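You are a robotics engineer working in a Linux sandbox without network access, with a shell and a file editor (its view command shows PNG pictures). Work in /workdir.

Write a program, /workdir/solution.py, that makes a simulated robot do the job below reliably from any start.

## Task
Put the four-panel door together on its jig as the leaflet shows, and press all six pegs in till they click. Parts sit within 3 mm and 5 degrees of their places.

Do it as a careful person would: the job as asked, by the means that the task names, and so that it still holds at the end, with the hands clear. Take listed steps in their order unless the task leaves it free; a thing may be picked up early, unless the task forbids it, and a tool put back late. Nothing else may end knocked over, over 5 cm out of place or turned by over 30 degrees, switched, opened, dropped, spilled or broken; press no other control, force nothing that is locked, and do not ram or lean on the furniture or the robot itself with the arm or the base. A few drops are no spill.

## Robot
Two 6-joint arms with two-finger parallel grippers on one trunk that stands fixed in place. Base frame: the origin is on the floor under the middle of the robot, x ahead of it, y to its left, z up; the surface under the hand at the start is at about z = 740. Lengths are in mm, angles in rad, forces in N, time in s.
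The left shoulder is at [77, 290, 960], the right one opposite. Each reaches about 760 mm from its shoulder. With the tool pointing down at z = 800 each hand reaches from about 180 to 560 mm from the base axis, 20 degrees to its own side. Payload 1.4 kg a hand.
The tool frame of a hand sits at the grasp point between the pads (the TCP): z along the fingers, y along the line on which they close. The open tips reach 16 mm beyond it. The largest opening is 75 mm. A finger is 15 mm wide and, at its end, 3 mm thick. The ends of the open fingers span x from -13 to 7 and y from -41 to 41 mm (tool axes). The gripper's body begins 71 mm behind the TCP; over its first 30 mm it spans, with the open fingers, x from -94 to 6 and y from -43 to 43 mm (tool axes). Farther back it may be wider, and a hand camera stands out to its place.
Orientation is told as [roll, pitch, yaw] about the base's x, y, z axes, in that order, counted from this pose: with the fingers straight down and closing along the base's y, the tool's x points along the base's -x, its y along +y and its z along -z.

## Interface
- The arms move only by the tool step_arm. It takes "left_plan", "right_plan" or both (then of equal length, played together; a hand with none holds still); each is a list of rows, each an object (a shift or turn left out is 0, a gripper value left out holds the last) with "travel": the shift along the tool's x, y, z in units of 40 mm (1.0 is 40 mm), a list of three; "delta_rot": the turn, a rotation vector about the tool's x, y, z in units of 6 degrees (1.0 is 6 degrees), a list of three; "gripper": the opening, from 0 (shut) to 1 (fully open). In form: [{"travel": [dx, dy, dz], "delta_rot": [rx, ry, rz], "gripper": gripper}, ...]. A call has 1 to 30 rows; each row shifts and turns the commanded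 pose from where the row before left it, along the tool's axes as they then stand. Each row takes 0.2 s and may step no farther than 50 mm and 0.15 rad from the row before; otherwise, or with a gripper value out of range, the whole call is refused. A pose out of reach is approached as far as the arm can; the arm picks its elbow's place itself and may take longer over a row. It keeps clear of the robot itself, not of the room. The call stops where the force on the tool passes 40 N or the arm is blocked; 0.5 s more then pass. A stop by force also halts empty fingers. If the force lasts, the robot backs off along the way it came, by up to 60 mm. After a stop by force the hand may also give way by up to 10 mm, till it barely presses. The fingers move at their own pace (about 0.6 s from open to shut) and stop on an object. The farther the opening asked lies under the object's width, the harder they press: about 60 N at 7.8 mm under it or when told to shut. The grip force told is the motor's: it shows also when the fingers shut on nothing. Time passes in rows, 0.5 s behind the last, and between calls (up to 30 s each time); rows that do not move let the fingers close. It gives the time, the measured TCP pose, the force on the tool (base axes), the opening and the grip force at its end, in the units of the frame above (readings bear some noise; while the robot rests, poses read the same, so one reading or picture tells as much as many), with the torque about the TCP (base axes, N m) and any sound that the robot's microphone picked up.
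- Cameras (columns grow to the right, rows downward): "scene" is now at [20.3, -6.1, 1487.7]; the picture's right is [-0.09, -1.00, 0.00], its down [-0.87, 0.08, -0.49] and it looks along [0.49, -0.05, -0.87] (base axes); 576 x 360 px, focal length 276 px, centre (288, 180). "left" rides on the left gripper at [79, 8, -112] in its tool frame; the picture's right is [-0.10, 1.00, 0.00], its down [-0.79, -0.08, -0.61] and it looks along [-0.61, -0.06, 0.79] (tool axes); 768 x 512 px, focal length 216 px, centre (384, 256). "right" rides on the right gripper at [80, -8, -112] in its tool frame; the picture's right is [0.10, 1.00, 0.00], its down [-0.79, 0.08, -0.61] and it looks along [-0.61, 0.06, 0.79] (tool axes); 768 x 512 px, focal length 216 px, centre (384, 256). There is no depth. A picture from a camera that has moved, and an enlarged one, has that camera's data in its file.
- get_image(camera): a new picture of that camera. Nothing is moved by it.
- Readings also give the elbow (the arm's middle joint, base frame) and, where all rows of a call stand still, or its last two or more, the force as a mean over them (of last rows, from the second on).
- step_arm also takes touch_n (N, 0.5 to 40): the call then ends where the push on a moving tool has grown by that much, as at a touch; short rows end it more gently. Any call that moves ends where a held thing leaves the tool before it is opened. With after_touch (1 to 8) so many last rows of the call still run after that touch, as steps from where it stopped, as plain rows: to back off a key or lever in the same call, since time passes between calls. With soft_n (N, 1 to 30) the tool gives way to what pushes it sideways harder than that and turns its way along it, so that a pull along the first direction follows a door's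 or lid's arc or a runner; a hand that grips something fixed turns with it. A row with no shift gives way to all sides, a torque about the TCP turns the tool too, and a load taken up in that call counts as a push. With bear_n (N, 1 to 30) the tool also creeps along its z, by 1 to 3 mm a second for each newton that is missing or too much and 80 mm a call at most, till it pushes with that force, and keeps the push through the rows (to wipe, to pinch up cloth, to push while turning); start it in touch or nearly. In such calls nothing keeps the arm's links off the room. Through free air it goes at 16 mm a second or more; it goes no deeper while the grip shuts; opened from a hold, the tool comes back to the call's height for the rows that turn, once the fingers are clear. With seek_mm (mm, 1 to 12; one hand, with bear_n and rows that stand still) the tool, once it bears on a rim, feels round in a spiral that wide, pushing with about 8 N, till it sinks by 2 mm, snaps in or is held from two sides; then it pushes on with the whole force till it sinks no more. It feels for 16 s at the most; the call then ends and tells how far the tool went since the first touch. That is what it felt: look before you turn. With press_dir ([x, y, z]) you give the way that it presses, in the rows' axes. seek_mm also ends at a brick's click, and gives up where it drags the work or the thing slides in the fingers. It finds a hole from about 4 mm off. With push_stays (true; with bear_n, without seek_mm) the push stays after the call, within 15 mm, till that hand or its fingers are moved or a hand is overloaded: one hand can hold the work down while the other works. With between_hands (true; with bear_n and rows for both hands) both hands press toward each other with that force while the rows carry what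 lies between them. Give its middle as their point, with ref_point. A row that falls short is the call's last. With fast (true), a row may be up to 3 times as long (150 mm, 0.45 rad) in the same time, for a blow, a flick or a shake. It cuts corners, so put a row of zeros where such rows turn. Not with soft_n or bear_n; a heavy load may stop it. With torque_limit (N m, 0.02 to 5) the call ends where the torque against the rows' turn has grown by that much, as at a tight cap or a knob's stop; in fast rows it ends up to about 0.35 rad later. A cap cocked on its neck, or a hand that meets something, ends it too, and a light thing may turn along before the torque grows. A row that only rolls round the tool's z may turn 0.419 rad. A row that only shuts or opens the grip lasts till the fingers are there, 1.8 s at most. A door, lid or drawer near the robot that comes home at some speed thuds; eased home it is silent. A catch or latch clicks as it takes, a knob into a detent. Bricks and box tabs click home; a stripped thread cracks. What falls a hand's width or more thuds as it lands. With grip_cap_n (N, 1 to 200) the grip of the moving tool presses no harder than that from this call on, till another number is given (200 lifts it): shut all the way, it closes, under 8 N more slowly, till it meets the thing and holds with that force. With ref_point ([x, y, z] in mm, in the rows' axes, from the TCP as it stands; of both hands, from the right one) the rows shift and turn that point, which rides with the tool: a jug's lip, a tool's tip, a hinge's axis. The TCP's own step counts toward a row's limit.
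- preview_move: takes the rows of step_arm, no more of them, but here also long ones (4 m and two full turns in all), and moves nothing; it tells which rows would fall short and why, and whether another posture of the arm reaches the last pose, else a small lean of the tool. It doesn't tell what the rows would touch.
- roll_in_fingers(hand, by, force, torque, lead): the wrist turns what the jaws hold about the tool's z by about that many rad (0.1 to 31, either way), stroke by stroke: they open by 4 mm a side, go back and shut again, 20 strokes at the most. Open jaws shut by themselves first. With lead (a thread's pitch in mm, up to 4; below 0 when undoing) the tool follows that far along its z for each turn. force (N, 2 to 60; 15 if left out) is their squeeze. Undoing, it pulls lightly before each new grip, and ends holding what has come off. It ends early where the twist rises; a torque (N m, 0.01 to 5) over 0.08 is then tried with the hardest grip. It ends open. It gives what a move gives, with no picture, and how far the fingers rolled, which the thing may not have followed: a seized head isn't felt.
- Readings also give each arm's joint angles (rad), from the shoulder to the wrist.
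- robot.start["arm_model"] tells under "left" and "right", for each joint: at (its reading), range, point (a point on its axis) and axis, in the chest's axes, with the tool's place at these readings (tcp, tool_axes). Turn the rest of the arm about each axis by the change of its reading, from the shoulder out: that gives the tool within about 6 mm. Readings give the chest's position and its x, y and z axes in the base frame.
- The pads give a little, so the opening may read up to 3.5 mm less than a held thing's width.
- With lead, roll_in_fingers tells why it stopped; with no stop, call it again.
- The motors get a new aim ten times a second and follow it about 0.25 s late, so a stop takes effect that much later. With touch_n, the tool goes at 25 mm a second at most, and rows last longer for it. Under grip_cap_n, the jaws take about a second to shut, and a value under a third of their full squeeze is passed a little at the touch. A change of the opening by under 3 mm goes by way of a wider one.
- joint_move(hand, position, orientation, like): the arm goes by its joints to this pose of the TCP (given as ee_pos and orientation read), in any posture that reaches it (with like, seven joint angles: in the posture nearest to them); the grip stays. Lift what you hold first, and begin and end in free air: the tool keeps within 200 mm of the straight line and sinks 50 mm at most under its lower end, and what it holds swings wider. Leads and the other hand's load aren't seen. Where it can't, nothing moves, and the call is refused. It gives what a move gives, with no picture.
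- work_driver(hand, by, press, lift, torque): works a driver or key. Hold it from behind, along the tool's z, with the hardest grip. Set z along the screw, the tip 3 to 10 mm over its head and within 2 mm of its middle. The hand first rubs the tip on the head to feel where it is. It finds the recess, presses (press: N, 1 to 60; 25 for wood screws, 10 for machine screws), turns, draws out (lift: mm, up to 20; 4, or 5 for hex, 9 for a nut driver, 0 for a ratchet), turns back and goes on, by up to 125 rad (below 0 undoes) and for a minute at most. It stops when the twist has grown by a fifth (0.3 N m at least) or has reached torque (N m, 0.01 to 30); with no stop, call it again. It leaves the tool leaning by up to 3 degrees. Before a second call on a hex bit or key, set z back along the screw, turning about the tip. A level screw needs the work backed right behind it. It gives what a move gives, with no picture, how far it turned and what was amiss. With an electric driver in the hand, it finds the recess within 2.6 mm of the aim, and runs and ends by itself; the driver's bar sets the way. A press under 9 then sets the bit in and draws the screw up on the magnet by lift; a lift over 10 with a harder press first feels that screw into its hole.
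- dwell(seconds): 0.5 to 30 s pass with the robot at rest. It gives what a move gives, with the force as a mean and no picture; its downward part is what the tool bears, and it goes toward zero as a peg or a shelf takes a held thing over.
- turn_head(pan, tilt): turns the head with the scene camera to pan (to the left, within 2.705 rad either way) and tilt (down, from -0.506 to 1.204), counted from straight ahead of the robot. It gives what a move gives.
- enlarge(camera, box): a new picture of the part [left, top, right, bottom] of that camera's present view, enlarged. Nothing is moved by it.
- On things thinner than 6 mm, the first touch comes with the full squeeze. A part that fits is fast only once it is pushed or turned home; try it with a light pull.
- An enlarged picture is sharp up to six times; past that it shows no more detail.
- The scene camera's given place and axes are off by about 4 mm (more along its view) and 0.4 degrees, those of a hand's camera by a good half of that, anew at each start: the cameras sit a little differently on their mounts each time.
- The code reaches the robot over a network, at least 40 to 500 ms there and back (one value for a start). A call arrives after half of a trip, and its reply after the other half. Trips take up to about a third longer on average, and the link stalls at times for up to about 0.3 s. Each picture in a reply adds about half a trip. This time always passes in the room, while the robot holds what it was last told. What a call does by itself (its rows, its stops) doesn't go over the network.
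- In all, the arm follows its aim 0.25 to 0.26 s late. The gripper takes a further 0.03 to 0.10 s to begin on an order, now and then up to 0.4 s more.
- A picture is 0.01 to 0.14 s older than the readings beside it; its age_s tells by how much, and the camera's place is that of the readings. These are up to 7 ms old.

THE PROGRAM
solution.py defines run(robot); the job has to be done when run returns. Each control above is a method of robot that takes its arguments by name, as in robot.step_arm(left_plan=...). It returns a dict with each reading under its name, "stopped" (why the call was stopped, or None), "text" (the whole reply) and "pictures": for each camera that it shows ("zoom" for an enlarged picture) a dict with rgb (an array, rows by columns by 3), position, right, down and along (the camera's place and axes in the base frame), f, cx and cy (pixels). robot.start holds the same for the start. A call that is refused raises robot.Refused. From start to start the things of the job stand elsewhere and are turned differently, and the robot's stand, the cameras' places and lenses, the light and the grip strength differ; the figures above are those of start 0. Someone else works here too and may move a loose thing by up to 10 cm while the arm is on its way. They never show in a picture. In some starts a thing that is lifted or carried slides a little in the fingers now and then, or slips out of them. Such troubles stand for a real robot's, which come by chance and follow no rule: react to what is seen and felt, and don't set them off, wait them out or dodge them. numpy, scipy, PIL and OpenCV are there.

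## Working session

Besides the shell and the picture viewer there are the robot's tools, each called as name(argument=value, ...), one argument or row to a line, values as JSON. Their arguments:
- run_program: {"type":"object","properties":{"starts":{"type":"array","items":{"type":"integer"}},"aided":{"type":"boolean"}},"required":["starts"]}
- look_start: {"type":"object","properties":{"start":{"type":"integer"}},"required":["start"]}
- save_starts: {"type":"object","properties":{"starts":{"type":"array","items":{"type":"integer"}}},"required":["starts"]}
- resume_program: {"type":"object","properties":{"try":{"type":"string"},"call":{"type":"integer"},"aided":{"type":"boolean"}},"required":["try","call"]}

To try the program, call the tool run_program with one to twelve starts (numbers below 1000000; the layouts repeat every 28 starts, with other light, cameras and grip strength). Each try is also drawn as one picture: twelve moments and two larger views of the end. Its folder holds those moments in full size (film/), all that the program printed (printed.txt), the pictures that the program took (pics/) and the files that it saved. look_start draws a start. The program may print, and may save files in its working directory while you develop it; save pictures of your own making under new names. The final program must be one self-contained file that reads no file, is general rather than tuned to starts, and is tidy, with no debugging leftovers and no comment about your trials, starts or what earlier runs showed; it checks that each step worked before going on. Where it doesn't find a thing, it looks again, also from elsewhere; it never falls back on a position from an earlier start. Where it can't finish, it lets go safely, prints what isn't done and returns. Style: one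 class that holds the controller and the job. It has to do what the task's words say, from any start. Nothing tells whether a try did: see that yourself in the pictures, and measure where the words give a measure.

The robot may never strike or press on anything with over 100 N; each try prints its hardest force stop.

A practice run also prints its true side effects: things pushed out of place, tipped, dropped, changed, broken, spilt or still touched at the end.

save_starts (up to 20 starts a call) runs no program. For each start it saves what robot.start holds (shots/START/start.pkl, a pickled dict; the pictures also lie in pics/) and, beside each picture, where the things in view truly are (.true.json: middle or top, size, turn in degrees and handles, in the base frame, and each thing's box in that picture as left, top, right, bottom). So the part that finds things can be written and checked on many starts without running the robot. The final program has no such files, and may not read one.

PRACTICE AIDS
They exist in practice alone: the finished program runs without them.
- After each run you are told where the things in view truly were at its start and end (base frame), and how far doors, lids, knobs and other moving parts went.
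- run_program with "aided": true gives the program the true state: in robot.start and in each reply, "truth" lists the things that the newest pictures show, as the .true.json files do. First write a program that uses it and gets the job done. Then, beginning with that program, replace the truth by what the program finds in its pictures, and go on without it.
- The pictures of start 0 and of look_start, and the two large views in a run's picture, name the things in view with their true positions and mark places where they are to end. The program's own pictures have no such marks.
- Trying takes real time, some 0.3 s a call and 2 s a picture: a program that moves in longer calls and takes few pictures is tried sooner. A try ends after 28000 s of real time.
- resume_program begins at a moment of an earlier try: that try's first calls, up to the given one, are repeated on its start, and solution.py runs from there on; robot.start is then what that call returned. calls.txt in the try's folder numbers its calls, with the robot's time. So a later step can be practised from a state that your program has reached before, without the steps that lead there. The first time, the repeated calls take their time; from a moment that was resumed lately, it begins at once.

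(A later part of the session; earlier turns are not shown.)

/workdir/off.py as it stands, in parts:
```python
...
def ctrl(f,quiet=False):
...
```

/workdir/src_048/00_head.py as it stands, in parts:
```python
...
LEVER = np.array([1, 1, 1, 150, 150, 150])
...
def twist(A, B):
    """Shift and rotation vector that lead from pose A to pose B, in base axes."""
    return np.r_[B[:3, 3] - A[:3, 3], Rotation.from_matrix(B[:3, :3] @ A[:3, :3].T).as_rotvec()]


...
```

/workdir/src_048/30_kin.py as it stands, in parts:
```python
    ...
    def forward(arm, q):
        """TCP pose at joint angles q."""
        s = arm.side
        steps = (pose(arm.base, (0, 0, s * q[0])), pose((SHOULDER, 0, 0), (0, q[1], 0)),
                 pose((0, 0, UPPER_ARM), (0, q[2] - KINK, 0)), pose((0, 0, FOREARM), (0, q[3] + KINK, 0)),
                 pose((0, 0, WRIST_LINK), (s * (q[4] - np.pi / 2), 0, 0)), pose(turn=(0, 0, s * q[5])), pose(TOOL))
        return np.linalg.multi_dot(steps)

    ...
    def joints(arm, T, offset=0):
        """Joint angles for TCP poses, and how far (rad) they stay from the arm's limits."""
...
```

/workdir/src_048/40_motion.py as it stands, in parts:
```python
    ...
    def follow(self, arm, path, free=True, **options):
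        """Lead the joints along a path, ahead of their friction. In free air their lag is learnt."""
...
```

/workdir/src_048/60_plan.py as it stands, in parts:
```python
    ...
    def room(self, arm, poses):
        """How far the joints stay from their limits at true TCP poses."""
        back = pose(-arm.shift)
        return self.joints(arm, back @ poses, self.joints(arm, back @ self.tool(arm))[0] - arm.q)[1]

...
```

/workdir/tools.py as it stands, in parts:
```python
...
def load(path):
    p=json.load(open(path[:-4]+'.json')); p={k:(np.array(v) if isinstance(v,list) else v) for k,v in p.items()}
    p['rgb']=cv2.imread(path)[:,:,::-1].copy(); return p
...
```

run_program(
  starts=[0],
)

```text
start 0: the program ran to its end; ended at 20 s after 7 calls; force stops 0; side effects: none; picture: runs/049_start0/film.png
truly, at the start (base frame, mm): end rail middle [548.0, 275.0, 749.0], turned -92.0 degrees; lock rail middle [536.0, 481.0, 749.0], turned 36.0 degrees; end rail middle [492.0, 341.0, 749.0], turned -97.0 degrees; short muntin middle [692.0, -32.0, 749.0], turned 122.0 degrees; raised panel middle [233.0, -219.0, 749.0], turned 17.0 degrees; raised panel middle [598.0, -354.0, 749.0], turned -12.0 degrees; short muntin middle [457.0, -273.0, 749.0], turned -28.0 degrees; raised panel middle [303.0, -329.0, 749.0], turned 56.0 degrees; raised panel middle [614.0, -509.0, 749.0], turned 23.0 degrees; loose door stile middle [511.0, 199.0, 749.0], turned 180.0 degrees; walnut peg middle [406.0, -194.0, 761.0], turned -90.0 degrees; walnut peg middle [442.0, -194.0, 761.0], turned -90.0 degrees; walnut peg middle [478.0, -194.0, 761.0], turned -90.0 degrees; walnut peg middle [514.0, -194.0, 761.0], turned -90.0 degrees; door jig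 middle [497.0, 0.0, 756.0], turned -90.0 degrees
truly, at the end (base frame, mm): end rail middle [548.0, 275.0, 749.0], turned -92.0 degrees; lock rail middle [536.0, 481.0, 749.0], turned 36.0 degrees; end rail middle [492.0, 341.0, 749.0], turned -97.0 degrees; short muntin middle [692.0, -32.0, 749.0], turned 122.0 degrees; raised panel middle [233.0, -219.0, 749.0], turned 17.0 degrees; raised panel middle [598.0, -354.0, 749.0], turned -12.0 degrees; short muntin middle [457.0, -273.0, 749.0], turned -28.0 degrees; raised panel middle [303.0, -329.0, 749.0], turned 56.0 degrees; raised panel middle [614.0, -509.0, 749.0], turned 23.0 degrees; loose door stile middle [511.0, 199.0, 749.0], turned 180.0 degrees; walnut peg middle [406.0, -194.0, 761.0], turned -90.0 degrees; walnut peg middle [442.0, -194.0, 761.0], turned -90.0 degrees; walnut peg middle [478.0, -194.0, 761.0], turned -90.0 degrees; walnut peg middle [514.0, -194.0, 761.0], turned -90.0 degrees; door jig middle [497.0, 0.0, 756.0], turned -90.0 degrees
j6 2.0
stopped: None | []
 cmd [0.517 0.23  1.648 1.247 1.582 2.   ]  q [0.517 0.229 1.649 1.246 1.581 1.997]  miss [-0.103  0.288 -0.424  0.002  0.002  0.003]
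j6 2.08
stopped: None | []
 cmd [0.517 0.231 1.648 1.248 1.582 2.08 ]  q [0.512 0.23  1.647 1.247 1.58  2.048]  miss [ 0.382 -1.105 -0.253  0.001  0.     0.027]
j6 1.0
stopped: None | []
 cmd [0.517 0.231 1.648 1.248 1.582 1.   ]  q [0.512 0.231 1.647 1.249 1.584 0.984]  miss [-0.709 -2.337 -0.154 -0.002  0.     0.01 ]
j6 2.12
stopped: None | []
 cmd [0.517 0.23  1.649 1.247 1.582 2.12 ]  q [0.504 0.23  1.649 1.246 1.578 2.047]  miss [ 0.47  -3.152 -0.362  0.003 -0.     0.06 ]
j6 1.0
stopped: None | []
 cmd [0.517 0.23  1.648 1.248 1.582 1.   ]  q [0.501 0.23  1.647 1.247 1.58  0.944]  miss [-1.758 -5.668 -0.22   0.001 -0.     0.04 ]
j6 2.3
stopped: None | ['left hand out of reach, approached as far as the arm can: row 11 (row 11: joint 6 at its end (1 is at the shoulder); short by 5.0 mm and 0.122 rad)']
 cmd [0.517 0.23  1.648 1.248 1.582 2.3  ]  q [0.492 0.23  1.649 1.246 1.577 2.045]  miss [ 6.296 -5.462  0.078 -0.    -0.001  0.23 ]
j6 1.0
stopped: None | []
 cmd [0.517 0.23  1.648 1.248 1.582 1.   ]  q [0.488 0.229 1.65  1.246 1.574 0.764]  miss [ -0.621 -16.021  -0.107   0.003  -0.003   0.207]
```

```bash
cd /workdir && cat > t60.py <<'E'
import numpy as np,glob,pickle,sys
np.set_printoptions(precision=3,suppress=True,linewidth=200)
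st=pickle.load(open('shots/0/start.pkl','rb'))
lim={-1:np.delete(st['arm_model']['left']['range'],2,0),1:np.delete(st['arm_model']['right']['range'],2,0)}
print(lim)
for f in sorted(sum((glob.glob(f'runs/{r}_*/joints.txt') for r in sys.argv[1:]),[])):
    J=np.loadtxt(f); out=[]
    for r in J:
        L=lim[int(r[1])]; c=r[3:9]; room=np.minimum(c-L[:,0],L[:,1]-c)
        if room.min()<.02: out.append((int(r[0]),int(r[1]),int(room.argmin())+1,round(room.min(),3)))
    d=J[:,9:15]-J[:,-6:]
    print(f.split('/')[1],out[:8],len(out),'model-read',abs(d).max(0))
E
python3 t60.py 046 048 044; cat src/60_plan.py | sed -n 1,30p
```

```text
{-1: array([[-2.583,  3.019],
       [-1.536,  2.059],
       [ 0.035,  3.054],
       [-1.536,  1.536],
       [ 0.035,  3.107],
       [-2.059,  2.059]]), 1: array([[-2.583,  3.019],
       [-1.536,  2.059],
       [ 0.035,  3.054],
       [-1.536,  1.536],
       [ 0.035,  3.107],
       [-2.059,  2.059]])}
044_start1008 [] 0 model-read [0.002 0.006 0.011 0.008 0.002 0.003]
044_start1010 [] 0 model-read [0.002 0.004 0.004 0.005 0.003 0.003]
044_start1011 [] 0 model-read [0.002 0.003 0.006 0.006 0.003 0.003]
044_start1013 [] 0 model-read [0.003 0.006 0.012 0.006 0.003 0.003]
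044_start1015 [] 0 model-read [0.002 0.005 0.01  0.006 0.002 0.003]
044_start1017 [] 0 model-read [0.003 0.005 0.008 0.006 0.003 0.006]
044_start1019 [] 0 model-read [0.002 0.009 0.017 0.01  0.003 0.003]
044_start1022 [] 0 model-read [0.002 0.004 0.007 0.006 0.003 0.003]
044_start1024 [] 0 model-read [0.002 0.003 0.006 0.006 0.003 0.003]
044_start1027 [] 0 model-read [0.004 0.004 0.008 0.005 0.004 0.003]
044_start1031 [] 0 model-read [0.002 0.005 0.011 0.008 0.003 0.003]
044_start1035 [] 0 model-read [0.002 0.005 0.009 0.007 0.002 0.004]
046_start1036 [] 0 model-read [0.002 0.009 0.017 0.01  0.003 0.003]
046_start1037 [] 0 model-read [0.003 0.004 0.007 0.006 0.003 0.003]
046_start1039 [] 0 model-read [0.002 0.008 0.013 0.008 0.003 0.004]
046_start1041 [] 0 model-read [0.002 0.005 0.011 0.007 0.002 0.004]
046_start1043 [] 0 model-read [0.003 0.004 0.009 0.006 0.003 0.003]
046_start1047 [] 0 model-read [0.002 0.005 0.01  0.006 0.003 0.004]
046_start1049 [] 0 model-read [0.002 0.006 0.011 0.007 0.003 0.003]
046_start1050 [] 0 model-read [0.002 0.005 0.008 0.006 0.003 0.003]
046_start1053 [] 0 model-read [0.003 0.005 0.009 0.008 0.003 0.003]
046_start1055 [] 0 model-read [0.002 0.003 0.007 0.006 0.003 0.003]
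046_start1057 [] 0 model-read [0.002 0.004 0.007 0.004 0.002 0.003]
046_start1063 [] 0 model-read [0.002 0.004 0.009 0.005 0.003 0.003]
048_start1066 [] 0 model-read [0.002 0.003 0.006 0.005 0.003 0.003]
048_start1068 [] 0 model-read [0.002 0.005 0.01  0.006 0.003 0.002]
048_start1070 [] 0 model-read [0.003 0.003 0.007 0.005 0.003 0.003]
048_start1072 [] 0 model-read [0.003 0.004 0.007 0.006 0.003 0.004]
048_start1073 [] 0 model-read [0.002 0.005 0.009 0.006 0.002 0.003]
048_start1074 [(535, -1, 6, np.float64(-0.231)), (536, -1, 6, np.float64(-0.231)), (538, -1, 6, np.float64(-0.231)), (542, -1, 4, np.float64(0.003)), (543, -1, 4, np.float64(0.003)), (544, -1, 4, np.float64(-0.003)), (545, -1, 4, np.float64(-0.003))] 7 model-read [0.002 0.005 0.008 0.006 0.003 0.003]
048_start1076 [] 0 model-read [0.002 0.003 0.007 0.005 0.003 0.003]
048_start1080 [] 0 model-read [0.002 0.003 0.006 0.004 0.003 0.003]
048_start1082 [] 0 model-read [0.002 0.003 0.006 0.005 0.003 0.003]
048_start1086 [] 0 model-read [0.002 0.003 0.005 0.005 0.003 0.003]
048_start1088 [] 0 model-read [0.002 0.005 0.01  0.008 0.003 0.003]
048_start1090 [] 0 model-read [0.002 0.003 0.006 0.004 0.003 0.003]

    # ---------------------------------------------------------------- planning

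    def room(self, arm, poses):
        """How far the joints stay from their limits at true TCP poses."""
        back = pose(-arm.shift)
        return self.joints(arm, back @ poses, self.joints(arm, back @ self.tool(arm))[0] - arm.q)[1]

    def gaps(self, points, ignore=None):
        """Distance of points from the things on the table. Clutter is taken to rise from its rim."""
        gap = self.sample(self.clutter, (points - TABLE_MAP[0, 0])[..., 1::-1] / CELL + .5)
        gap = np.minimum(np.maximum(gap, .8 * gap + .6 * (points[..., 2] - TABLE_Z - 20)), 30)
        low = points[..., 2] < TABLE_Z + 70
        for t in self.things:
            kind = "room for a peg" if t.kind == "peg" else t.kind
            reach = SHAPES[kind].radius + 30
            near = low & (abs(points[..., 1] - t.pose[1, 3]) < reach) & (abs(points[..., 0] - t.pose[0, 3]) < reach)
            if t is not ignore and not t.rides and near.any():
                gap[near] = np.minimum(gap[near], self.distance(kind, apply(inv(t.pose), points[near])))
        return gap

    def clearance(self, poses, opening, ignore=None, off_table=True, held=np.zeros((0, 3))):
        """The least room round the hand and points of what it holds. All but its body may be let near the table."""
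        if not len(poses):
            return np.zeros(0)
        jaw = FINGER + (0, opening / 2, 0)
        points = np.tensordot(poses[:, :3, :3], np.vstack([held, jaw, jaw * (1, -1, 1), BODY]), (2, 1)).swapaxes(1, 2)
        points = points + poses[:, None, :3, 3]
        height = points[..., 2] - TABLE_Z
        height[:, :-len(BODY)] += 0 if off_table else 20
```

```bash
cd /workdir && cat > t61.py <<'E'
import numpy as np,glob,pickle,sys
from off import *
np.set_printoptions(precision=3,suppress=True,linewidth=200)
def recs(f):
    with open(f,'rb') as h:
        while True:
            try: yield pickle.load(h)
            except EOFError: return
for d in sorted(sum((glob.glob(f'runs/{r}_*') for r in sys.argv[1:]),[])):
    c=ctrl(d+'/cp_01.pkl'); out=[]; misses=[]
    for n,name,path,free,far,way,lag,q,held in recs(d+'/follow.pkl'):
        a=c.arms[name]; L=a.limits
        room=np.minimum(path-L[:,0],L[:,1]-path)
        r2=min(c.joints(a,c.forward(a,p))[1] for p in path)
        miss=np.linalg.norm(twist(c.forward(a,q),c.forward(a,path[-1]))*LEVER)
        if free: misses.append(miss)
        if room.min()<.03 or r2<0: out.append((n,name[0],int(room.min(0).argmin())+1,round(float(room.min()),3),round(float(r2),3),round(float(miss),1)))
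    print(d[5:],'free miss med %.1f p90 %.1f max %.1f'%(np.median(misses),np.percentile(misses,90),max(misses)),out[:6],len(out))
E
head -20 off.py; python3 t61.py 046 048
```

```text
# offline controller from a checkpoint
import sys; sys.path.insert(0,'/workdir')
from tools import *
import types,time,glob
src=open('/workdir/src/00_head.py').read()+"\n\n"+"".join(open(f).read() for f in sorted(glob.glob('/workdir/src/[1-8]*.py')))
exec(compile(src,'offsrc','exec'))
np.set_printoptions(precision=1,suppress=True,linewidth=200)
def P6(T,ref=None):
    if ref is not None: T=inv(ref)@T
    e=Rotation.from_matrix(T[:3,:3]).as_euler("xyz",degrees=True)
    return "(%.1f %.1f %.1f | %.1f %.1f %.1f)"%(*T[:3,3],*e)
def ctrl(f,quiet=False):
    n,start,st=pickle.load(open(f,'rb'))
    c=DoorAssembly(SimpleNamespace(start=start,Refused=KeyError)); 
    for k,v in st.items(): setattr(c,k,v)
    for t in c.things:
        t.searches=0; t.fallen=getattr(t,'fallen',False); t.seated=getattr(t,'seated',bool(t.placed))
    for a in c.arms.values(): a.oriented=True
    c.trace=(lambda *a:None) if quiet else lambda what,*a:print(what,*[x.kind[:2]+P6(x.pose,c.jig.pose) if hasattr(x,'kind') else x for x in a])
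    return c
046_start1036 free miss med 2.1 p90 4.5 max 9.9 [] 0
046_start1037 free miss med 1.8 p90 4.0 max 6.7 [] 0
046_start1039 free miss med 1.9 p90 4.6 max 12.5 [] 0
046_start1041 free miss med 2.2 p90 4.9 max 9.9 [] 0
046_start1043 free miss med 2.1 p90 4.5 max 8.4 [] 0
046_start1047 free miss med 2.9 p90 5.8 max 12.3 [] 0
046_start1049 free miss med 3.0 p90 6.7 max 14.8 [] 0
046_start1050 free miss med 2.1 p90 4.3 max 9.4 [] 0
046_start1053 free miss med 2.5 p90 5.4 max 12.9 [(54, 'l', 3, 0.205, -0.0, 18.5)] 1
046_start1055 free miss med 2.1 p90 4.5 max 9.4 [] 0
046_start1057 free miss med 2.1 p90 4.6 max 12.4 [] 0
046_start1063 free miss med 3.6 p90 12.4 max 27.0 [] 0
048_start1066 free miss med 2.1 p90 4.1 max 7.4 [] 0
048_start1068 free miss med 2.2 p90 4.8 max 7.3 [] 0
048_start1070 free miss med 2.1 p90 3.5 max 7.4 [] 0
048_start1072 free miss med 2.1 p90 3.8 max 7.1 [] 0
048_start1073 free miss med 1.8 p90 4.0 max 7.9 [] 0
048_start1074 free miss med 2.3 p90 5.2 max 38.5 [(535, 'l', 6, -0.223, -0.223, 30.7), (539, 'l', 6, 0.014, 0.014, 39.1)] 2
048_start1076 free miss med 2.0 p90 4.0 max 8.6 [] 0
048_start1080 free miss med 2.4 p90 4.5 max 7.2 [] 0
048_start1082 free miss med 2.3 p90 5.1 max 12.9 [] 0
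048_start1086 free miss med 2.8 p90 7.2 max 17.4 [] 0
048_start1088 free miss med 2.6 p90 6.8 max 10.3 [] 0
048_start1090 free miss med 1.8 p90 3.7 max 8.6 [] 0
```

```bash
cd /workdir && cat > t62.py <<'E'
import numpy as np,glob,pickle,sys
from off import *
def recs(f):
    with open(f,'rb') as h:
        while True:
            try: yield pickle.load(h)
            except EOFError: return
for d in sys.argv[1:]:
    d='runs/'+d
    c=ctrl(d+'/cp_01.pkl')
    for side in ('left','right'):
        out=[]
        for n,name,path,free,far,way,lag,q,held in recs(d+'/follow.pkl'):
            a=c.arms[name]
            if free and name==side:
                T=c.forward(a,path[-1]); m=twist(c.forward(a,q),T)
                out.append('%d:%.0f%s'%(n,np.linalg.norm(m*LEVER),'P' if T[2,3]>980 else ''))
        print(d,side,' '.join(out))
E
python3 t62.py 046_start1063 048_start1086; grep -E "STOPPED|SETBACK" runs/046_start1063/log.txt runs/048_start1086/log.txt | cut -c1-220
```

```text
runs/046_start1063 left 1:2 3:2P 5:3P 7:2P 21:3 23:4 25:2P 31:2 33:2 36:1P 59:3 61:3 64:6 66:1 68:1 71:5 73:4 82:1 84:1 87:2 89:2 91:6 100:3P 109:4 111:3 114:3 116:1 118:1 124:4 131:3P 239:2 241:1 243:1 249:3P 258:5 260:4 262:2 267:6 274:4P
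runs/046_start1063 right 8:2 10:2P 12:2P 26:2 28:1 30:4P 37:4 39:1 41:4 47:1 49:2 58:3P 132:5 134:4 136:3 142:8 144:6 153:5 155:2 157:5 163:5 165:4 174:2 176:3 181:10 183:5 185:2 192:8 194:7 203:2 205:5 210:3 212:2 214:2 221:5 223:5 232:4 234:3 238:4P 275:4 277:4 279:3 284:5 293:6 295:5 300:6 309:8 315:20 317:20 322:10P 331:18 333:13 335:22 338:4 340:3 349:6 351:2 355:9 357:27 359:15 366:3 368:5 377:4 379:5 383:11 385:17 390:8P 399:15 401:17 406:5P 415:17 417:12 419:23 423:3P 432:12 434:11 436:24 440:4P 449:13 451:15 453:23 457:4P 466:13 468:14 470:17 476:7 482:8 484:4 486:4 492:2 494:8 500:9 509:1 511:9 515:4 517:4 519:3 521:9 524:5 526:4 528:1 531:2 533:5 535:6 537:6 543:4 545:2 558:2 560:3 564:2 566:7 568:3 571:2 575:4 589:4 591:3 594:4 599:3 613:4 615:3 618:1 622:6 650:3 652:2 655:3 660:3 681:5 683:2 686:1 690:2 704:2 706:1 709:2 714:2 728:3 730:0 732:1 755:2 757:2 759:1 765:3 767:2 769:2 792:3 794:2 796:1 802:8P
runs/048_start1086 left 1:3P 3:2P 5:1 7:2P 21:2 23:3 25:2P 31:2 33:1 36:1 38:2 40:2 46:4 48:2 57:3 59:2 62:4 64:1 66:3 71:8 73:6 82:6 84:2 86:2 90:2P 99:2 101:1 104:2 106:2 108:2 117:3P 126:3 128:1 131:3 133:2 135:2 141:7 143:7 152:5P 290:2 292:1 294:3 300:1 302:4 311:2 313:1 317:5P 377:3 379:1 382:1 384:5P 393:2 395:3 397:3 403:2 409:2 411:1 413:2 419:7 421:7 436:1 438:1 442:2 444:1 446:4 449:4 458:5 472:6P 628:7 630:2 644:3 651:4P
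runs/048_start1086 right 8:2P 10:1P 12:3P 26:4 28:2 30:2P 153:7 155:5 157:5 164:7 166:5 175:4 177:6 181:8 183:6 185:5 191:9 193:6 202:5 204:5 208:3 210:3 212:3 218:3 220:1 229:3 231:2 236:4 238:6 240:1 245:6 247:6 253:17 259:17 265:16 275:8 281:4P 318:3 320:4 322:3 328:4 330:4 339:4 341:4 346:11 348:9 350:2 357:10 359:2 368:3 370:3 374:7 376:4P 385:3 387:4 390:2 392:2P 473:7 475:6 478:2 486:5P 495:3 498:2 501:11 503:4 506:2 516:3 537:7 539:4 542:2 550:2 564:7 566:3 569:1 573:3 594:4 596:3 599:2 612:2P 621:2 624:3 627:3P 652:3 655:2 658:5 660:2 663:2 671:4 685:8 687:1 690:1 695:3 709:2 711:2 713:1 729:1 731:4P
runs/046_start1063/log.txt:[97] STOPPED stopped in row 10 (left hand): the held thing left the tool; the commanded pose is now the measured one
runs/046_start1063/log.txt:[97] SETBACK the rail slipped out of the left hand
runs/046_start1063/log.txt:[246] STOPPED stopped in row 9 (left hand): the held thing left the tool; the commanded pose is now the measured one
runs/046_start1063/log.txt:[246] SETBACK the stile slipped out of the left hand
runs/046_start1063/log.txt:[420] SETBACK the fingers missed the panel
runs/046_start1063/log.txt:[437] SETBACK the fingers missed the panel
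runs/046_start1063/log.txt:[454] SETBACK the fingers missed the panel
runs/048_start1086/log.txt:[87] SETBACK the rail isn't where it was
runs/048_start1086/log.txt:[114] STOPPED stopped in row 11 (left hand): the held thing left the tool; the commanded pose is now the measured one
runs/048_start1086/log.txt:[114] SETBACK the rail slipped out of the left hand
runs/048_start1086/log.txt:[271] SETBACK the muntin doesn't go in between the rails
runs/048_start1086/log.txt:[483] SETBACK the peg slipped out of the right hand
runs/048_start1086/log.txt:[609] SETBACK the peg slipped out of the right hand
```

```bash
cd /workdir && sed -n 30,95p src/60_plan.py && cat src/50_look.py
```

```text
        height[:, :-len(BODY)] += 0 if off_table else 20
        gap = np.minimum(self.gaps(points, ignore), height)
        gap[:, -len(BODY):] -= 8
        return gap.min(1)

    def grasp_costs(self, part, places, spare=SPARE_OPENING, fine=False):
        """For each arm and grasp, the cost of holding the part at all these places; inf where it can't.

        Fine work is dearer near the ends of an arm's reach, and so is a grasp much like one that was botched.
        """
        ways = GRASPS[part.kind]
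        poses = np.array(places)[:, None] @ ways.poses
        room = np.array([self.room(arm, poses).min(0) for arm in self.arms.values()])
        gap, reached = np.zeros(len(ways.cost)), room.max(0) > .05
        if reached.any():
            gap[reached] = np.min([self.clearance(T[reached], ways.width + spare, part) for T in poses], 0)
        cost = ways.cost + .15 / np.clip(room, .01, .3) + 4 / np.clip(gap, 1, 6) + 50 * fine * np.maximum(.2 - room, 0)
        misses = np.zeros(cost.shape)
        for name, T in self.botched:
            misses[HANDS.index(name)] += (abs(poses - T) * (50, 50, 50, 1)).max((2, 3)).min(0) < 12
        return np.where((room > .05) & (gap > 2.5) & (misses < 2), cost + 3 * misses, np.inf)

    @staticmethod
    def turns_for(part, y):
        """The turns, 0 or half round, in which a part may go into its place."""
        if part.kind == "stile":
            return [0]
        if part.kind == "rail":
            return [turn for turn, side in ((0, 1), (np.pi, -1)) if part.groove == -side * np.sign(y)]
        return [0, np.pi]

    def slot_costs(self, part, slots):
        """The cost of each arm and grasp for sliding a part in, by its place and its turn."""
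        start, end = SLIDES[part.kind]
        unfit = np.where(GRASPS[part.kind].rakes, np.inf, 0)
        return {(slot, turn): unfit + self.grasp_costs(
                    part, self.jig.pose @ flats((start, end, end), slot[2] + np.array([0, -4, 4]), BOARD, turn), 6, True)
                for slot in slots for turn in self.turns_for(part, slot[2])}

    def free_spots(self, part):
        """Poses on the open table, before the robot, where a part can be passed on or gripped anew."""
        size = SHAPES[part.kind].corners[:, :2].max(0) + 10
        outline = np.array([(x, y, 9, 1) for x, y in itertools.product(*(np.linspace(-s, s, int(s / 8) + 2) for s in size))])
        x, y, yaw = np.meshgrid(range(260, 581, 40), range(-560, 561, 40), np.arange(12) * np.pi / 6)
        spots = flats(x, y, TABLE_Z, yaw).reshape(-1, 4, 4)
        points = (spots @ outline.T).swapaxes(1, 2)[..., :3]
        aside = self.distance("room to work", apply(inv(self.jig.pose), points)).min(1) > 0
        return spots[aside & (self.gaps(points, part).min(1) > 12) & (points[..., 0].min(1) > 215)]

    def route(self, part, there):
        """The cheapest way of a part to a place, given the costs there, or to a spot where it is put down first."""
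        arms, ways = list(self.arms.values()), GRASPS[part.kind].poses
        here = self.grasp_costs(part, [part.pose])
        routes = [(here + cost, None, slot, turn) for (slot, turn), cost in there.items()]
        if there and np.isfinite(here.min()) and min(r[0].min() for r in routes) > 7:
            onward = np.min(list(there.values()), 0)
            spots = self.free_spots(part)
            reach = np.array([self.room(arm, spots[:, None] @ ways) for arm in arms]).swapaxes(0, 1)
            reach = np.where(reach > .05, .15 / np.clip(reach, .01, .3), np.inf)
            rough = (here + reach).min((1, 2)) + (onward + reach).min((1, 2))
            for spot in spots[np.argsort(rough + np.hypot(spots[:, 0, 3] - 350, spots[:, 1, 3]) / 400)[:20]]:
                cost = self.grasp_costs(part, [spot])
                routes.append((here + cost + (cost + onward).min() + 2, spot, None, 0))
        cost, spot, slot, turn = min(routes, key=lambda r: r[0].min(), default=(here + np.inf, None, None, 0))
        arm, way = np.unravel_index(cost.argmin(), cost.shape)
        return SimpleNamespace(part=part, cost=cost.min(), arm=arms[arm], grasp=ways[way], spot=spot, slot=slot, turn=turn)

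    # ---------------------------------------------------------------- looking

    def picture(self, name, whole=None, camera=None, around=None, zoom=1):
        """A new picture, or an enlarged one of the part of a whole picture around a point."""
        if whole is None:
            picture = dict(self.robot.get_image(camera=name)["pictures"][name])
        else:
            size = np.array(whole["rgb"].shape[1::-1])
            corner = np.clip(self.project(whole, camera, around) - size / zoom / 2, 0, size - size / zoom)
            reply = self.robot.enlarge(camera=name, box=np.r_[corner, corner + size / zoom].tolist())
            picture = dict(reply["pictures"]["zoom"], zoom=zoom)
        picture["image"] = picture["rgb"].astype(np.float32) * self.gains[name]
        return picture

    def eye_from_fingertips(self, arm):
        """Where the hand's camera sits on the tool, by how it sees the open fingertips; None if unclear."""
        picture = self.picture(arm.name, self.robot.start["pictures"][arm.name], arm.mount, (6, 0, 10), 4)
        ys, zs = np.arange(-11, 11, .15), np.arange(2, 30, .15)
        A, b = np.zeros((3, 3)), np.zeros(3)
        for side in (-1, 1):
            tip = np.array([6.2, side * (arm.width / 2 + 1.65), 15.3])
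            grid = np.stack(np.broadcast_arrays(tip[0], tip[1] + ys[None], zs[:, None]), -1)
            patch = self.sample(picture["image"], self.project(picture, arm.mount, grid))
            patch = cv2.GaussianBlur(patch, (0, 0), 1.5).mean(-1)
            ground, finger = np.median(patch[-20:]), np.percentile(patch[:20], 8)
            labels = cv2.connectedComponents((patch < (ground + finger) / 2).astype(np.uint8))[1]
            if finger > .8 * ground or not labels[0].any():
                return None
            rows, columns = np.nonzero(labels == np.bincount(labels[0][labels[0] > 0]).argmax())
            end = rows > rows.max() - 12
            if not 120 < end.sum() < 360 or rows.max() > len(zs) - 20:
                return None
            ray = unit((tip[0], tip[1] + ys[columns[end]].mean(), zs[np.sort(rows)[-8]]) - arm.mount[:3, 3])
            A += np.eye(3) - np.outer(ray, ray)
            b += tip - ray * (ray @ tip)
        eye = np.linalg.solve(A, b)
        return eye if np.linalg.norm(eye - arm.mount[:3, 3]) < 10 else None

    def calibrate(self, arm):
        """Place the hand's camera, from two views of the fingertips that agree."""
        eyes = []
        for k in range(8):
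            self.travel(arm, pose((200 + 30 * (k % 2), -arm.side * (300 + 25 * k), 980)) @ DOWN, grip=75)
            eye = self.eye_from_fingertips(arm)
            if eye is not None:
                alike = [other for other in eyes if np.linalg.norm(other - eye) < .8]
                eyes.append(eye)
                if alike:
                    eyes = [eye, alike[0]]
                    break
        self.trace("eyes", k, np.array(eyes).reshape(-1, 3) - arm.mount[:3, 3])
        if eyes:
            arm.mount[:3, 3] = np.median(eyes, 0)
        self.park(arm)

    @staticmethod
    def hand(arm, tool, rides=True):
        """The fingers and the gripper's body, which hide part of every view."""
        jaw = pose((0, arm.width / 2, 0))
        return [thing("finger", tool @ jaw, rides=rides), thing("palm", tool, rides=rides),
                thing("finger", tool @ np.diag([1.0, -1, 1, 1]) @ jaw, rides=rides)]

    @staticmethod
    def doubt_of(t):
        """How a thing that is looked for may have moved."""
        if t.kind == "peg":
            return ASKEW if t.fallen else PINCHED if t.rides else STANDS if upright(t) else LIES
        return HELD if t.rides else LEANS if t.fallen else SWINGS if t.kind == "rail" and t.placed else TOUCHED

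    def look(self, arm, targets=(), around=None, zoom=3, learn=True):
        """Locate the hand, what it holds and the things near it. Returns the TCP's pose, or None."""
        error, covariance = self.hand_error(arm, arm.read)
        tool = moved(arm.read, error)
        lever = np.eye(6)
        lever[:3, 3:] = np.cross(tool[:3, :3] @ arm.mount[:3, 3], np.eye(3))
        doubt = lever @ np.linalg.cholesky(covariance + np.diag([1, 1, 1, .004, .004, .004]) ** 2)
        if arm.held:
            arm.held.pose = tool @ arm.grasp
        pictures = [self.picture(arm.name)]
        if around is not None:
            pictures.append(self.picture(arm.name, pictures[0], tool @ arm.mount, around, zoom))
        near = [t for t in self.things if np.linalg.norm(t.pose[:2, 3] - tool[:2, 3]) < (420 if t.doubt is None else 300)]
        before = [(t.pose, t.doubt) for t in near]
        rough = np.sqrt(covariance.diagonal()[3:].max())
        for span in (0, .05) if rough < .015 else (.14 if rough > .03 else .05,):
            camera = tool @ arm.mount
            for t, (T, own) in zip(near, before):
                sought = any(t is k for k in targets) or t.rides and t.kind != "peg"
                t.pose, t.doubt = T, self.doubt_of(t) if sought else None if t.rides else own
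            scene = near + self.hand(arm, tool)
            if span:
                camera = self.aim_roughly(pictures[0], camera, scene, [t for t in near if not t.rides], tool[:3, 3], span)
                for t in scene:
                    t.pose = camera @ inv(tool @ arm.mount) @ t.pose if t.rides else t.pose
            result = self.fit(pictures, camera, doubt * (2 if span else 1), scene, near,
                              (12, 8, 5, 3, 2) if span else (12, 6, 3, 2) if targets else (7, 4, 2))
            still = [t for t in near if not t.rides]
            sure = sum(t.found for t in still if t.found > .38 * t.shown)
            worked = sure > max(40, .35 * sum(t.found if t.kind == "peg" else t.shown for t in still))
            if worked and all(self.seen(t) or t.shown < 20 for t in targets):
                break
        self.trace("look", arm, pictures, result, near, worked, twist(tool, result.camera @ inv(arm.mount)))
        for t, (T, own) in zip(near, before):
            wanted = t.rides or any(t is k for k in targets)
            wanted |= not t.placed and np.linalg.norm(T[:2, 3] - tool[:2, 3]) < 170
            t.pose, t.doubt = t.pose if worked and wanted and self.seen(t) else T, own
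        if not worked:
            return None
        for peg in self.racked():
            socket = min(self.rack.pose @ SOCKETS, key=lambda T: np.linalg.norm(T[:3, 3] - peg.pose[:3, 3]))
            if not self.seen(peg) and np.linalg.norm(socket[:3, 3] - peg.pose[:3, 3]) > 3:
                peg.pose = socket
        tool = result.camera @ inv(arm.mount)
        if arm.held:
            arm.grasp = inv(tool) @ arm.held.pose if self.seen(arm.held) else arm.grasp
            arm.held.pose = tool @ arm.grasp
        if learn:
            self.learn(arm, tool)
        return tool

    @staticmethod
    def seen(t):
        """Whether the last fit found a thing where it was looked for."""
        return t.found >= 10 and t.found > .5 * t.shown
```

```bash
cd /workdir && cat src/00_head.py
```

```text
"""Assemble the four-panel door on its jig and peg it.

Every part is found by fitting its edges to the pictures. The hand cameras are
located against the jig and the parts in the same way, so all moves are made in
one frame that does not depend on the arms' own readings.
"""
import itertools
import re
from types import SimpleNamespace

import cv2
import numpy as np
from scipy.linalg import block_diag
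from scipy.ndimage import gaussian_filter, map_coordinates
from scipy.optimize import linprog
from scipy.spatial.transform import Rotation

HANDS = ("left", "right")
TABLE_Z = 740.0
BOARD, THICK = 8.0, 17.8
DOOR_TOP = BOARD + THICK
PEG_LENGTH, PEG_RADIUS, PEG_ROUND = 34.0, 4.0, 2.6
RAIL_PITCH = 112.0
HOLE_INSET, HOLE_DEPTH = 9.3, 14.0
RACK_PITCH = 36.0
RAIL_END, TENON_SIDE, TONGUE_SIDE = 76.7, 10.9, 44.2
# The parts in the leaflet's order, with the places of their middles on the jig.
STAGES = [[(kind, x, y) for y in ys] for kind, x, ys in (
    ("rail", -55.7, (0, RAIL_PITCH, -RAIL_PITCH)), ("panel", -22.7, (56, -56)), ("muntin", -55.7, (56, -56)),
    ("panel", -88.7, (56, -56)), ("stile", -127.7, (0,)))]
SLOTS = sum(STAGES, [])
# From where to where along the jig each kind of part is slid while it is held.
SLIDES = {"rail": (-100, -56), "stile": (-160, -147), "panel": (-171, -112), "muntin": (-150, -92)}
# From where on it is caught in the door, so that it can be let go and pushed home.
CAUGHT = {"rail": -67.2, "stile": -141.5, "panel": -125.3, "muntin": -102.6}
HOLES = [("peg", x, y) for x in (HOLE_INSET, -111.4 - HOLE_INSET) for y in (RAIL_PITCH, 0, -RAIL_PITCH)]

# The arms: shoulder offset, upper arm, forearm and its kink, wrist link, TCP from the wrist centre.
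SHOULDER, UPPER_ARM, FOREARM, KINK, WRIST_LINK = 20.0, 264.0, 252.2, 0.2402, 74.0
TOOL = np.array([44.0, 0, 166.4])
# The robot's stand (front, side, top), and balls round the hand (middle and radius) that keep clear of it.
STAND = np.array([135, 417, 893])
BALLS = np.array([(-43, 26, -123, 78), (-43, -26, -123, 78), (66, 0, -165, 42), (-35, 0, -43, 80)])
DOWN = np.diag([-1.0, 1, -1, 1])
# The joints: how far they trail a command backward and forward, their least step, their play.
LAG = np.array([[-4, -18, -6, -8, -8, -7], [4, 10, 6, 8, 8, 7]]) * 1e-3
LEAST_TURN = np.array([1.5, 3, 4, 3.5, 2.5, 2.5]) * 1e-3
BACKLASH = .002
STIFFNESS = np.array([80, 80, 80, 10, 10, 10]) * 1e3
JOINT_OFFSET = np.array([.012, .02, .02, .05, .04, .04])
BASE_OFFSET = np.array([8, 8, 1.5, .003, .006, .006])
CRUISE_Z = 840.0
SPARE_OPENING = 15
LEVER = np.array([1, 1, 1, 150, 150, 150])

# The cells in which the table is mapped, at half the height of the parts.
CELL = 2.5
TABLE_MAP = np.stack(np.broadcast_arrays(np.arange(100, 900, CELL)[:, None], np.arange(-820, 820, CELL), TABLE_Z + 9), -1)

# How far a thing's pose is doubted, in its own axes. A rail on the jig swings about its tenon.
RESTING = np.diag([2, 2, 0, 0, 0, .02])
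TOUCHED = np.diag([4, 4, 0, 0, 0, .08])
LEANS = np.diag([4, 4, 3, .15, .1, .1])
SWINGS = np.diag([1.5, .5, 0, 0, 0, .025])
SWINGS[1, 5] = -62 * SWINGS[5, 5]
STANDS = np.diag([1.5, 1.5, 0, 0, 0, 0])
LIES = np.diag([.7, 2, 2, .15, .03, 0])
ASKEW = np.diag([2, 2, 2, .15, .15, 0])
PINCHED = np.diag([.4, .6, 1.5, .01, .02, 0])
HELD = np.diag([2, 1.5, 1, .01, .02, .02])

# Materials: log(R/G), log(B/G) and log(G), in light that shows the gripper neutral.
TABLE, MAT, WOOD, ORANGE, FENCE, RACK, PEG, METAL, HOLE, GRIPPER = range(10)
COLOUR = np.array([[-.09, -.15, 0], [.18, -.19, -.75], [.18, -.30, 0], [.33, -.78, -.15],
                   [.19, -.36, -.25], [.17, -.33, -.65], [.40, -.28, -.95], [.08, -.04, -1.0],
                   [.20, -.35, -.8], [0, 0, -1.05]])
SPREAD = np.array([[.05, .06], [.05, .06], [.06, .10], [.08, .18], [.06, .10], [.08, .13],
                   [.13, .13], [.10, .10], [.20, .25], [.05, .06]])


class Setback(Exception):
    """A step didn't work out and has to be planned anew."""


def pose(xyz=(0, 0, 0), turn=(0, 0, 0)):
    """A 4x4 pose from a position and a rotation vector."""
    T = np.eye(4)
    T[:3, :3] = Rotation.from_rotvec(np.array(turn, float)).as_matrix()
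    T[:3, 3] = xyz
    return T


def flat(x, y, z=0.0, yaw=0.0):
    return pose((x, y, z), (0, 0, yaw))


def flats(x, y, z, yaw):
    """Many level poses at once."""
    x, y, z, yaw = np.broadcast_arrays(x, y, z, yaw)
    c, s, o = np.cos(yaw), np.sin(yaw), np.zeros(x.shape)
    return np.stack([c, -s, o, x, s, c, o, y, o, o, o + 1, z, o, o, o, o + 1], -1).reshape(*x.shape, 4, 4)


def inv(T):
    return np.linalg.inv(T)


def apply(T, points):
    return np.asarray(points, float) @ T[:3, :3].T + T[:3, 3]


def yaw_of(T):
    return np.arctan2(T[1, 0] - T[0, 1], T[0, 0] + T[1, 1])


def wrap(angle):
    return (angle + np.pi) % (2 * np.pi) - np.pi


def unit(v):
    return v / (np.linalg.norm(v, axis=-1, keepdims=True) + 1e-12)


def twist(A, B):
    """Shift and rotation vector that lead from pose A to pose B, in base axes."""
    return np.r_[B[:3, 3] - A[:3, 3], Rotation.from_matrix(B[:3, :3] @ A[:3, :3].T).as_rotvec()]


def moved(T, change):
    """Pose T shifted and turned about its own origin, in base axes."""
    out = pose(T[:3, 3] + change[:3], change[3:] if len(change) > 3 else (0, 0, 0))
    out[:3, :3] = out[:3, :3] @ T[:3, :3]
    return out


def thing(kind, T, doubt=None, rides=False):
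    return SimpleNamespace(kind=kind, pose=T, doubt=doubt, rides=rides, found=0, shown=0,
                           surveyed=T, groove=None, placed=None, seated=False, fallen=False, searches=0)


def grasp_pose(x, y, yaw, tilt, clear=3.5):
    """The TCP over (x, y), the fingers leaning by tilt toward yaw, their tips clear of z = 0."""
    z = clear + 16 * np.cos(tilt) + max(6.5 * np.sin(tilt), -5 * np.sin(tilt))
    return flat(x, y, z, yaw) @ pose(turn=(0, -tilt, 0)) @ DOWN


def peg_grasp(tilt):
    """The TCP that holds an upright peg near its top, the fingers leaning toward its x."""
    T = pose(turn=(0, -tilt, 0)) @ DOWN
    return moved(T, (0, 0, PEG_LENGTH - 4) - apply(T, (.5, 0, 8)))


def peg_pose(middle, axis):
    """The pose of a peg, which has its origin at its foot. Unless it is upright, its x points downward."""
    return flat(*middle, np.arctan2(axis[1], axis[0])) @ pose(turn=(0, np.arccos(axis[2]), 0)) @ flat(0, 0, -PEG_LENGTH / 2)


def upright(peg):
    return peg.pose[2, 2] > .8


def grasps(width, force, heading, offsets, ends=()):
    """The ways to grip a part across its width, and what each costs. Held by one of its ends, it serves as a rake."""
    table = [(d, heading + turn, tilt) for d in offsets for turn in (0, np.pi) for tilt in np.arange(-.4, .85, .1)]
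    table += [(d, heading + turn, .8) for d in ends for turn in (0, np.pi)]
    return SimpleNamespace(
        width=width, force=force, cost=np.array([abs(d - offsets[0]) / 30 + (tilt - .3) ** 2 * 4 for d, _, tilt in table]),
        handy=[k for k, (d, _, tilt) in enumerate(table) if d in (offsets[0], offsets[-1]) and round(tilt * 10) % 2],
        rakes=np.array([d < -100 for d, _, _ in table]),
        poses=np.array([grasp_pose(d * np.cos(yaw), d * np.sin(yaw), yaw, tilt) for d, yaw, tilt in table]))


def block(material, lower, z0, z1, upper=None):
    """A solid between two rectangles (x0, x1, y0, y1) at heights z0 and z1."""
    corners = [(r[i], r[j], z) for r, z in ((lower, z0), (upper or lower, z1))
               for i, j in ((0, 2), (1, 2), (1, 3), (0, 3))]
    return material, np.array(corners, float)


def centred(a, b):
    return -a / 2, a / 2, -b / 2, b / 2


def shape(blocks, holes=()):
    """Face planes and edge samples of a thing made of blocks, with round holes on top."""
    faces = ((0, 3, 2, 1), (4, 5, 6, 7), (0, 1, 5, 4), (1, 2, 6, 5), (2, 3, 7, 6), (3, 0, 4, 7))
    planes, edges = [], []
    for _, c in blocks:
        normals = [unit(np.cross(c[f[2]] - c[f[0]], c[f[3]] - c[f[1]])) for f in faces]
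        planes.append([np.r_[n, -n @ c[list(f)].mean(0)] for n, f in zip(normals, faces)])
        for (f, n), (g, m) in itertools.combinations(zip(faces, normals), 2):
            ends = sorted(set(f) & set(g))
            if len(ends) == 2:
                a, b = c[ends]
                length = np.linalg.norm(b - a)
                count = int(length / min(1.5 + length / 60, 5))
                edges += [np.r_[a + (b - a) * (k + .5) / count, unit(b - a), n, m] for k in range(count)]
    ring = np.linspace(0, 2 * np.pi, 14, endpoint=False)
    rims = [(x + r * np.cos(a), y + r * np.sin(a), z, -np.sin(a), np.cos(a), 0)
            for x, y, z, r in holes for a in ring]
    corners = np.vstack([c for _, c in blocks])
    return SimpleNamespace(planes=np.array(planes), materials=np.array([m for m, _ in blocks]),
                           edges=np.array(edges), rims=np.array(rims).reshape(-1, 6),
                           corners=corners, radius=np.linalg.norm(corners, axis=1).max())


def stile_holes(x, z):
    return [(x, k * RAIL_PITCH, z, 4.05) for k in (-1, 0, 1)]


# Parts lie with x pointing the way they are slid in; a one-sided rail has its groove at +y.
# The jig's origin is on the table, under the middle of the fixed stile's grooved face.
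SHAPES = {
    "jig": shape([block(MAT, (-174, 54.5, -150, 150), 0, BOARD),
                  block(WOOD, (0, 34.1, -129, 129), BOARD, DOOR_TOP),
                  block(FENCE, (34.1, 52.5, -134.7, 134.7), BOARD, DOOR_TOP + .3),
                  block(METAL, (23.8, 51, 48.5, 63.5), DOOR_TOP + .3, 31.8),
                  block(METAL, (23.8, 51, -63.5, -48.5), DOOR_TOP + .3, 31.8)],
                 stile_holes(HOLE_INSET, DOOR_TOP)),
    "rack": shape([block(RACK, centred(227.6, 27.7), 0, 15.2)]),
    "stile": shape([block(WOOD, centred(34.1, 258), 0, THICK)], stile_holes(17 - HOLE_INSET, THICK)),
    "rail": shape([block(WOOD, centred(109.2, 33.7), 0, THICK), block(WOOD, centred(153.4, 21.8), 6.6, 11.3)],
                  [(x, 0, 11.3, 4.4) for x in (-65, 65)]),
    "muntin": shape([block(WOOD, centred(21.7, 77), 0, THICK), block(WOOD, centred(9.3, 88.2), 6.6, 11.3)]),
    "panel": shape([block(ORANGE, centred(54.7, 88.5), 6.8, 11.2),
                    block(ORANGE, centred(41, 75), 11.2, THICK, centred(27, 60)),
                    block(ORANGE, centred(27, 60), 0, 6.8, centred(41, 75))]),
    "peg": shape([block(PEG, centred(4.4, 4.4), 1, PEG_LENGTH - 1)]),
    "room for a peg": shape([block(PEG, centred(24, 24), 0, PEG_LENGTH)]),
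    "room to work": shape([block(MAT, (-206, 54.5, -150, 150), 0, 60)]),
    "finger": shape([block(GRIPPER, (-32, 8, -1, 9), -10, 18, (-6, 8, -1, 4)),
                     block(GRIPPER, (-70, 13, 2, 27), -62, -10, (-32, 8, -1, 9)),
                     block(GRIPPER, (-70, 13, 2, 27), -100, -62)]),
    "palm": shape([block(GRIPPER, (-94, 8, -48, 48), -220, -60)]),
}

GRASPS = {"rail": grasps(33.7, 35, 0, (-8, 10, -25, 28, -45)),
          "stile": grasps(34.1, 60, np.pi / 2, (0, -30, -56, 30, 56), (-110,)),
          "panel": grasps(54.7, 20, np.pi / 2, (0, -12, 12, -24, -34)),
          "muntin": grasps(21.7, 20, np.pi / 2, (0, -14, 14, -30))}

# The tries to put a mortise onto a tenon: how far beside it to aim, and how far to feel across it.
TAPS = ((0, 0), (0, 0), (0, 4), (0, 0), (.9, 0), (-.9, 0), (0, 6), (0, 0), (1.7, 0), (-1.7, 0), (0, 8), (0, 0))

SOCKETS = flats((np.arange(6) - 2.5) * RACK_PITCH, 0, 4, 0)
PEG_TILTS = np.arange(.1, .9, .05)
# A peg that lies, and the ways to grip it. The first slants so much that the peg can be stood up with it.
LYING = peg_pose((0, 0, PEG_RADIUS), (1, 0, 0))
LYING_GRASPS = inv(LYING) @ [grasp_pose(x, y, 0, tilt, .5) for x, y, tilt in (
    (12, 0, -.65), *itertools.product((-9, 0, 9), (-1.5, 1.5), (0, .3, .6)))]

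# Points of a finger (y from its pad) and of the hand's body, in tool axes.
FINGER = np.array([(6.5, 3.5, 13), (-5, 3.5, 13), (6.5, 0, 13), (-5, 0, 13), (6.5, 5, 0), (-18, 5, 0), (-18, 0, 0),
                   (-11.5, 2, 6.5), (-26, 3, -10), (6.5, 10, -20), (-35, 10, -20)])
BODY = np.array([(x, side * y, z) for side in (-1, 0, 1)
                 for x, y, z in ((98, 28, -97), (113, 28, -117), (60, 28, -85), (-94, 43, -71), (6, 43, -71))])
```

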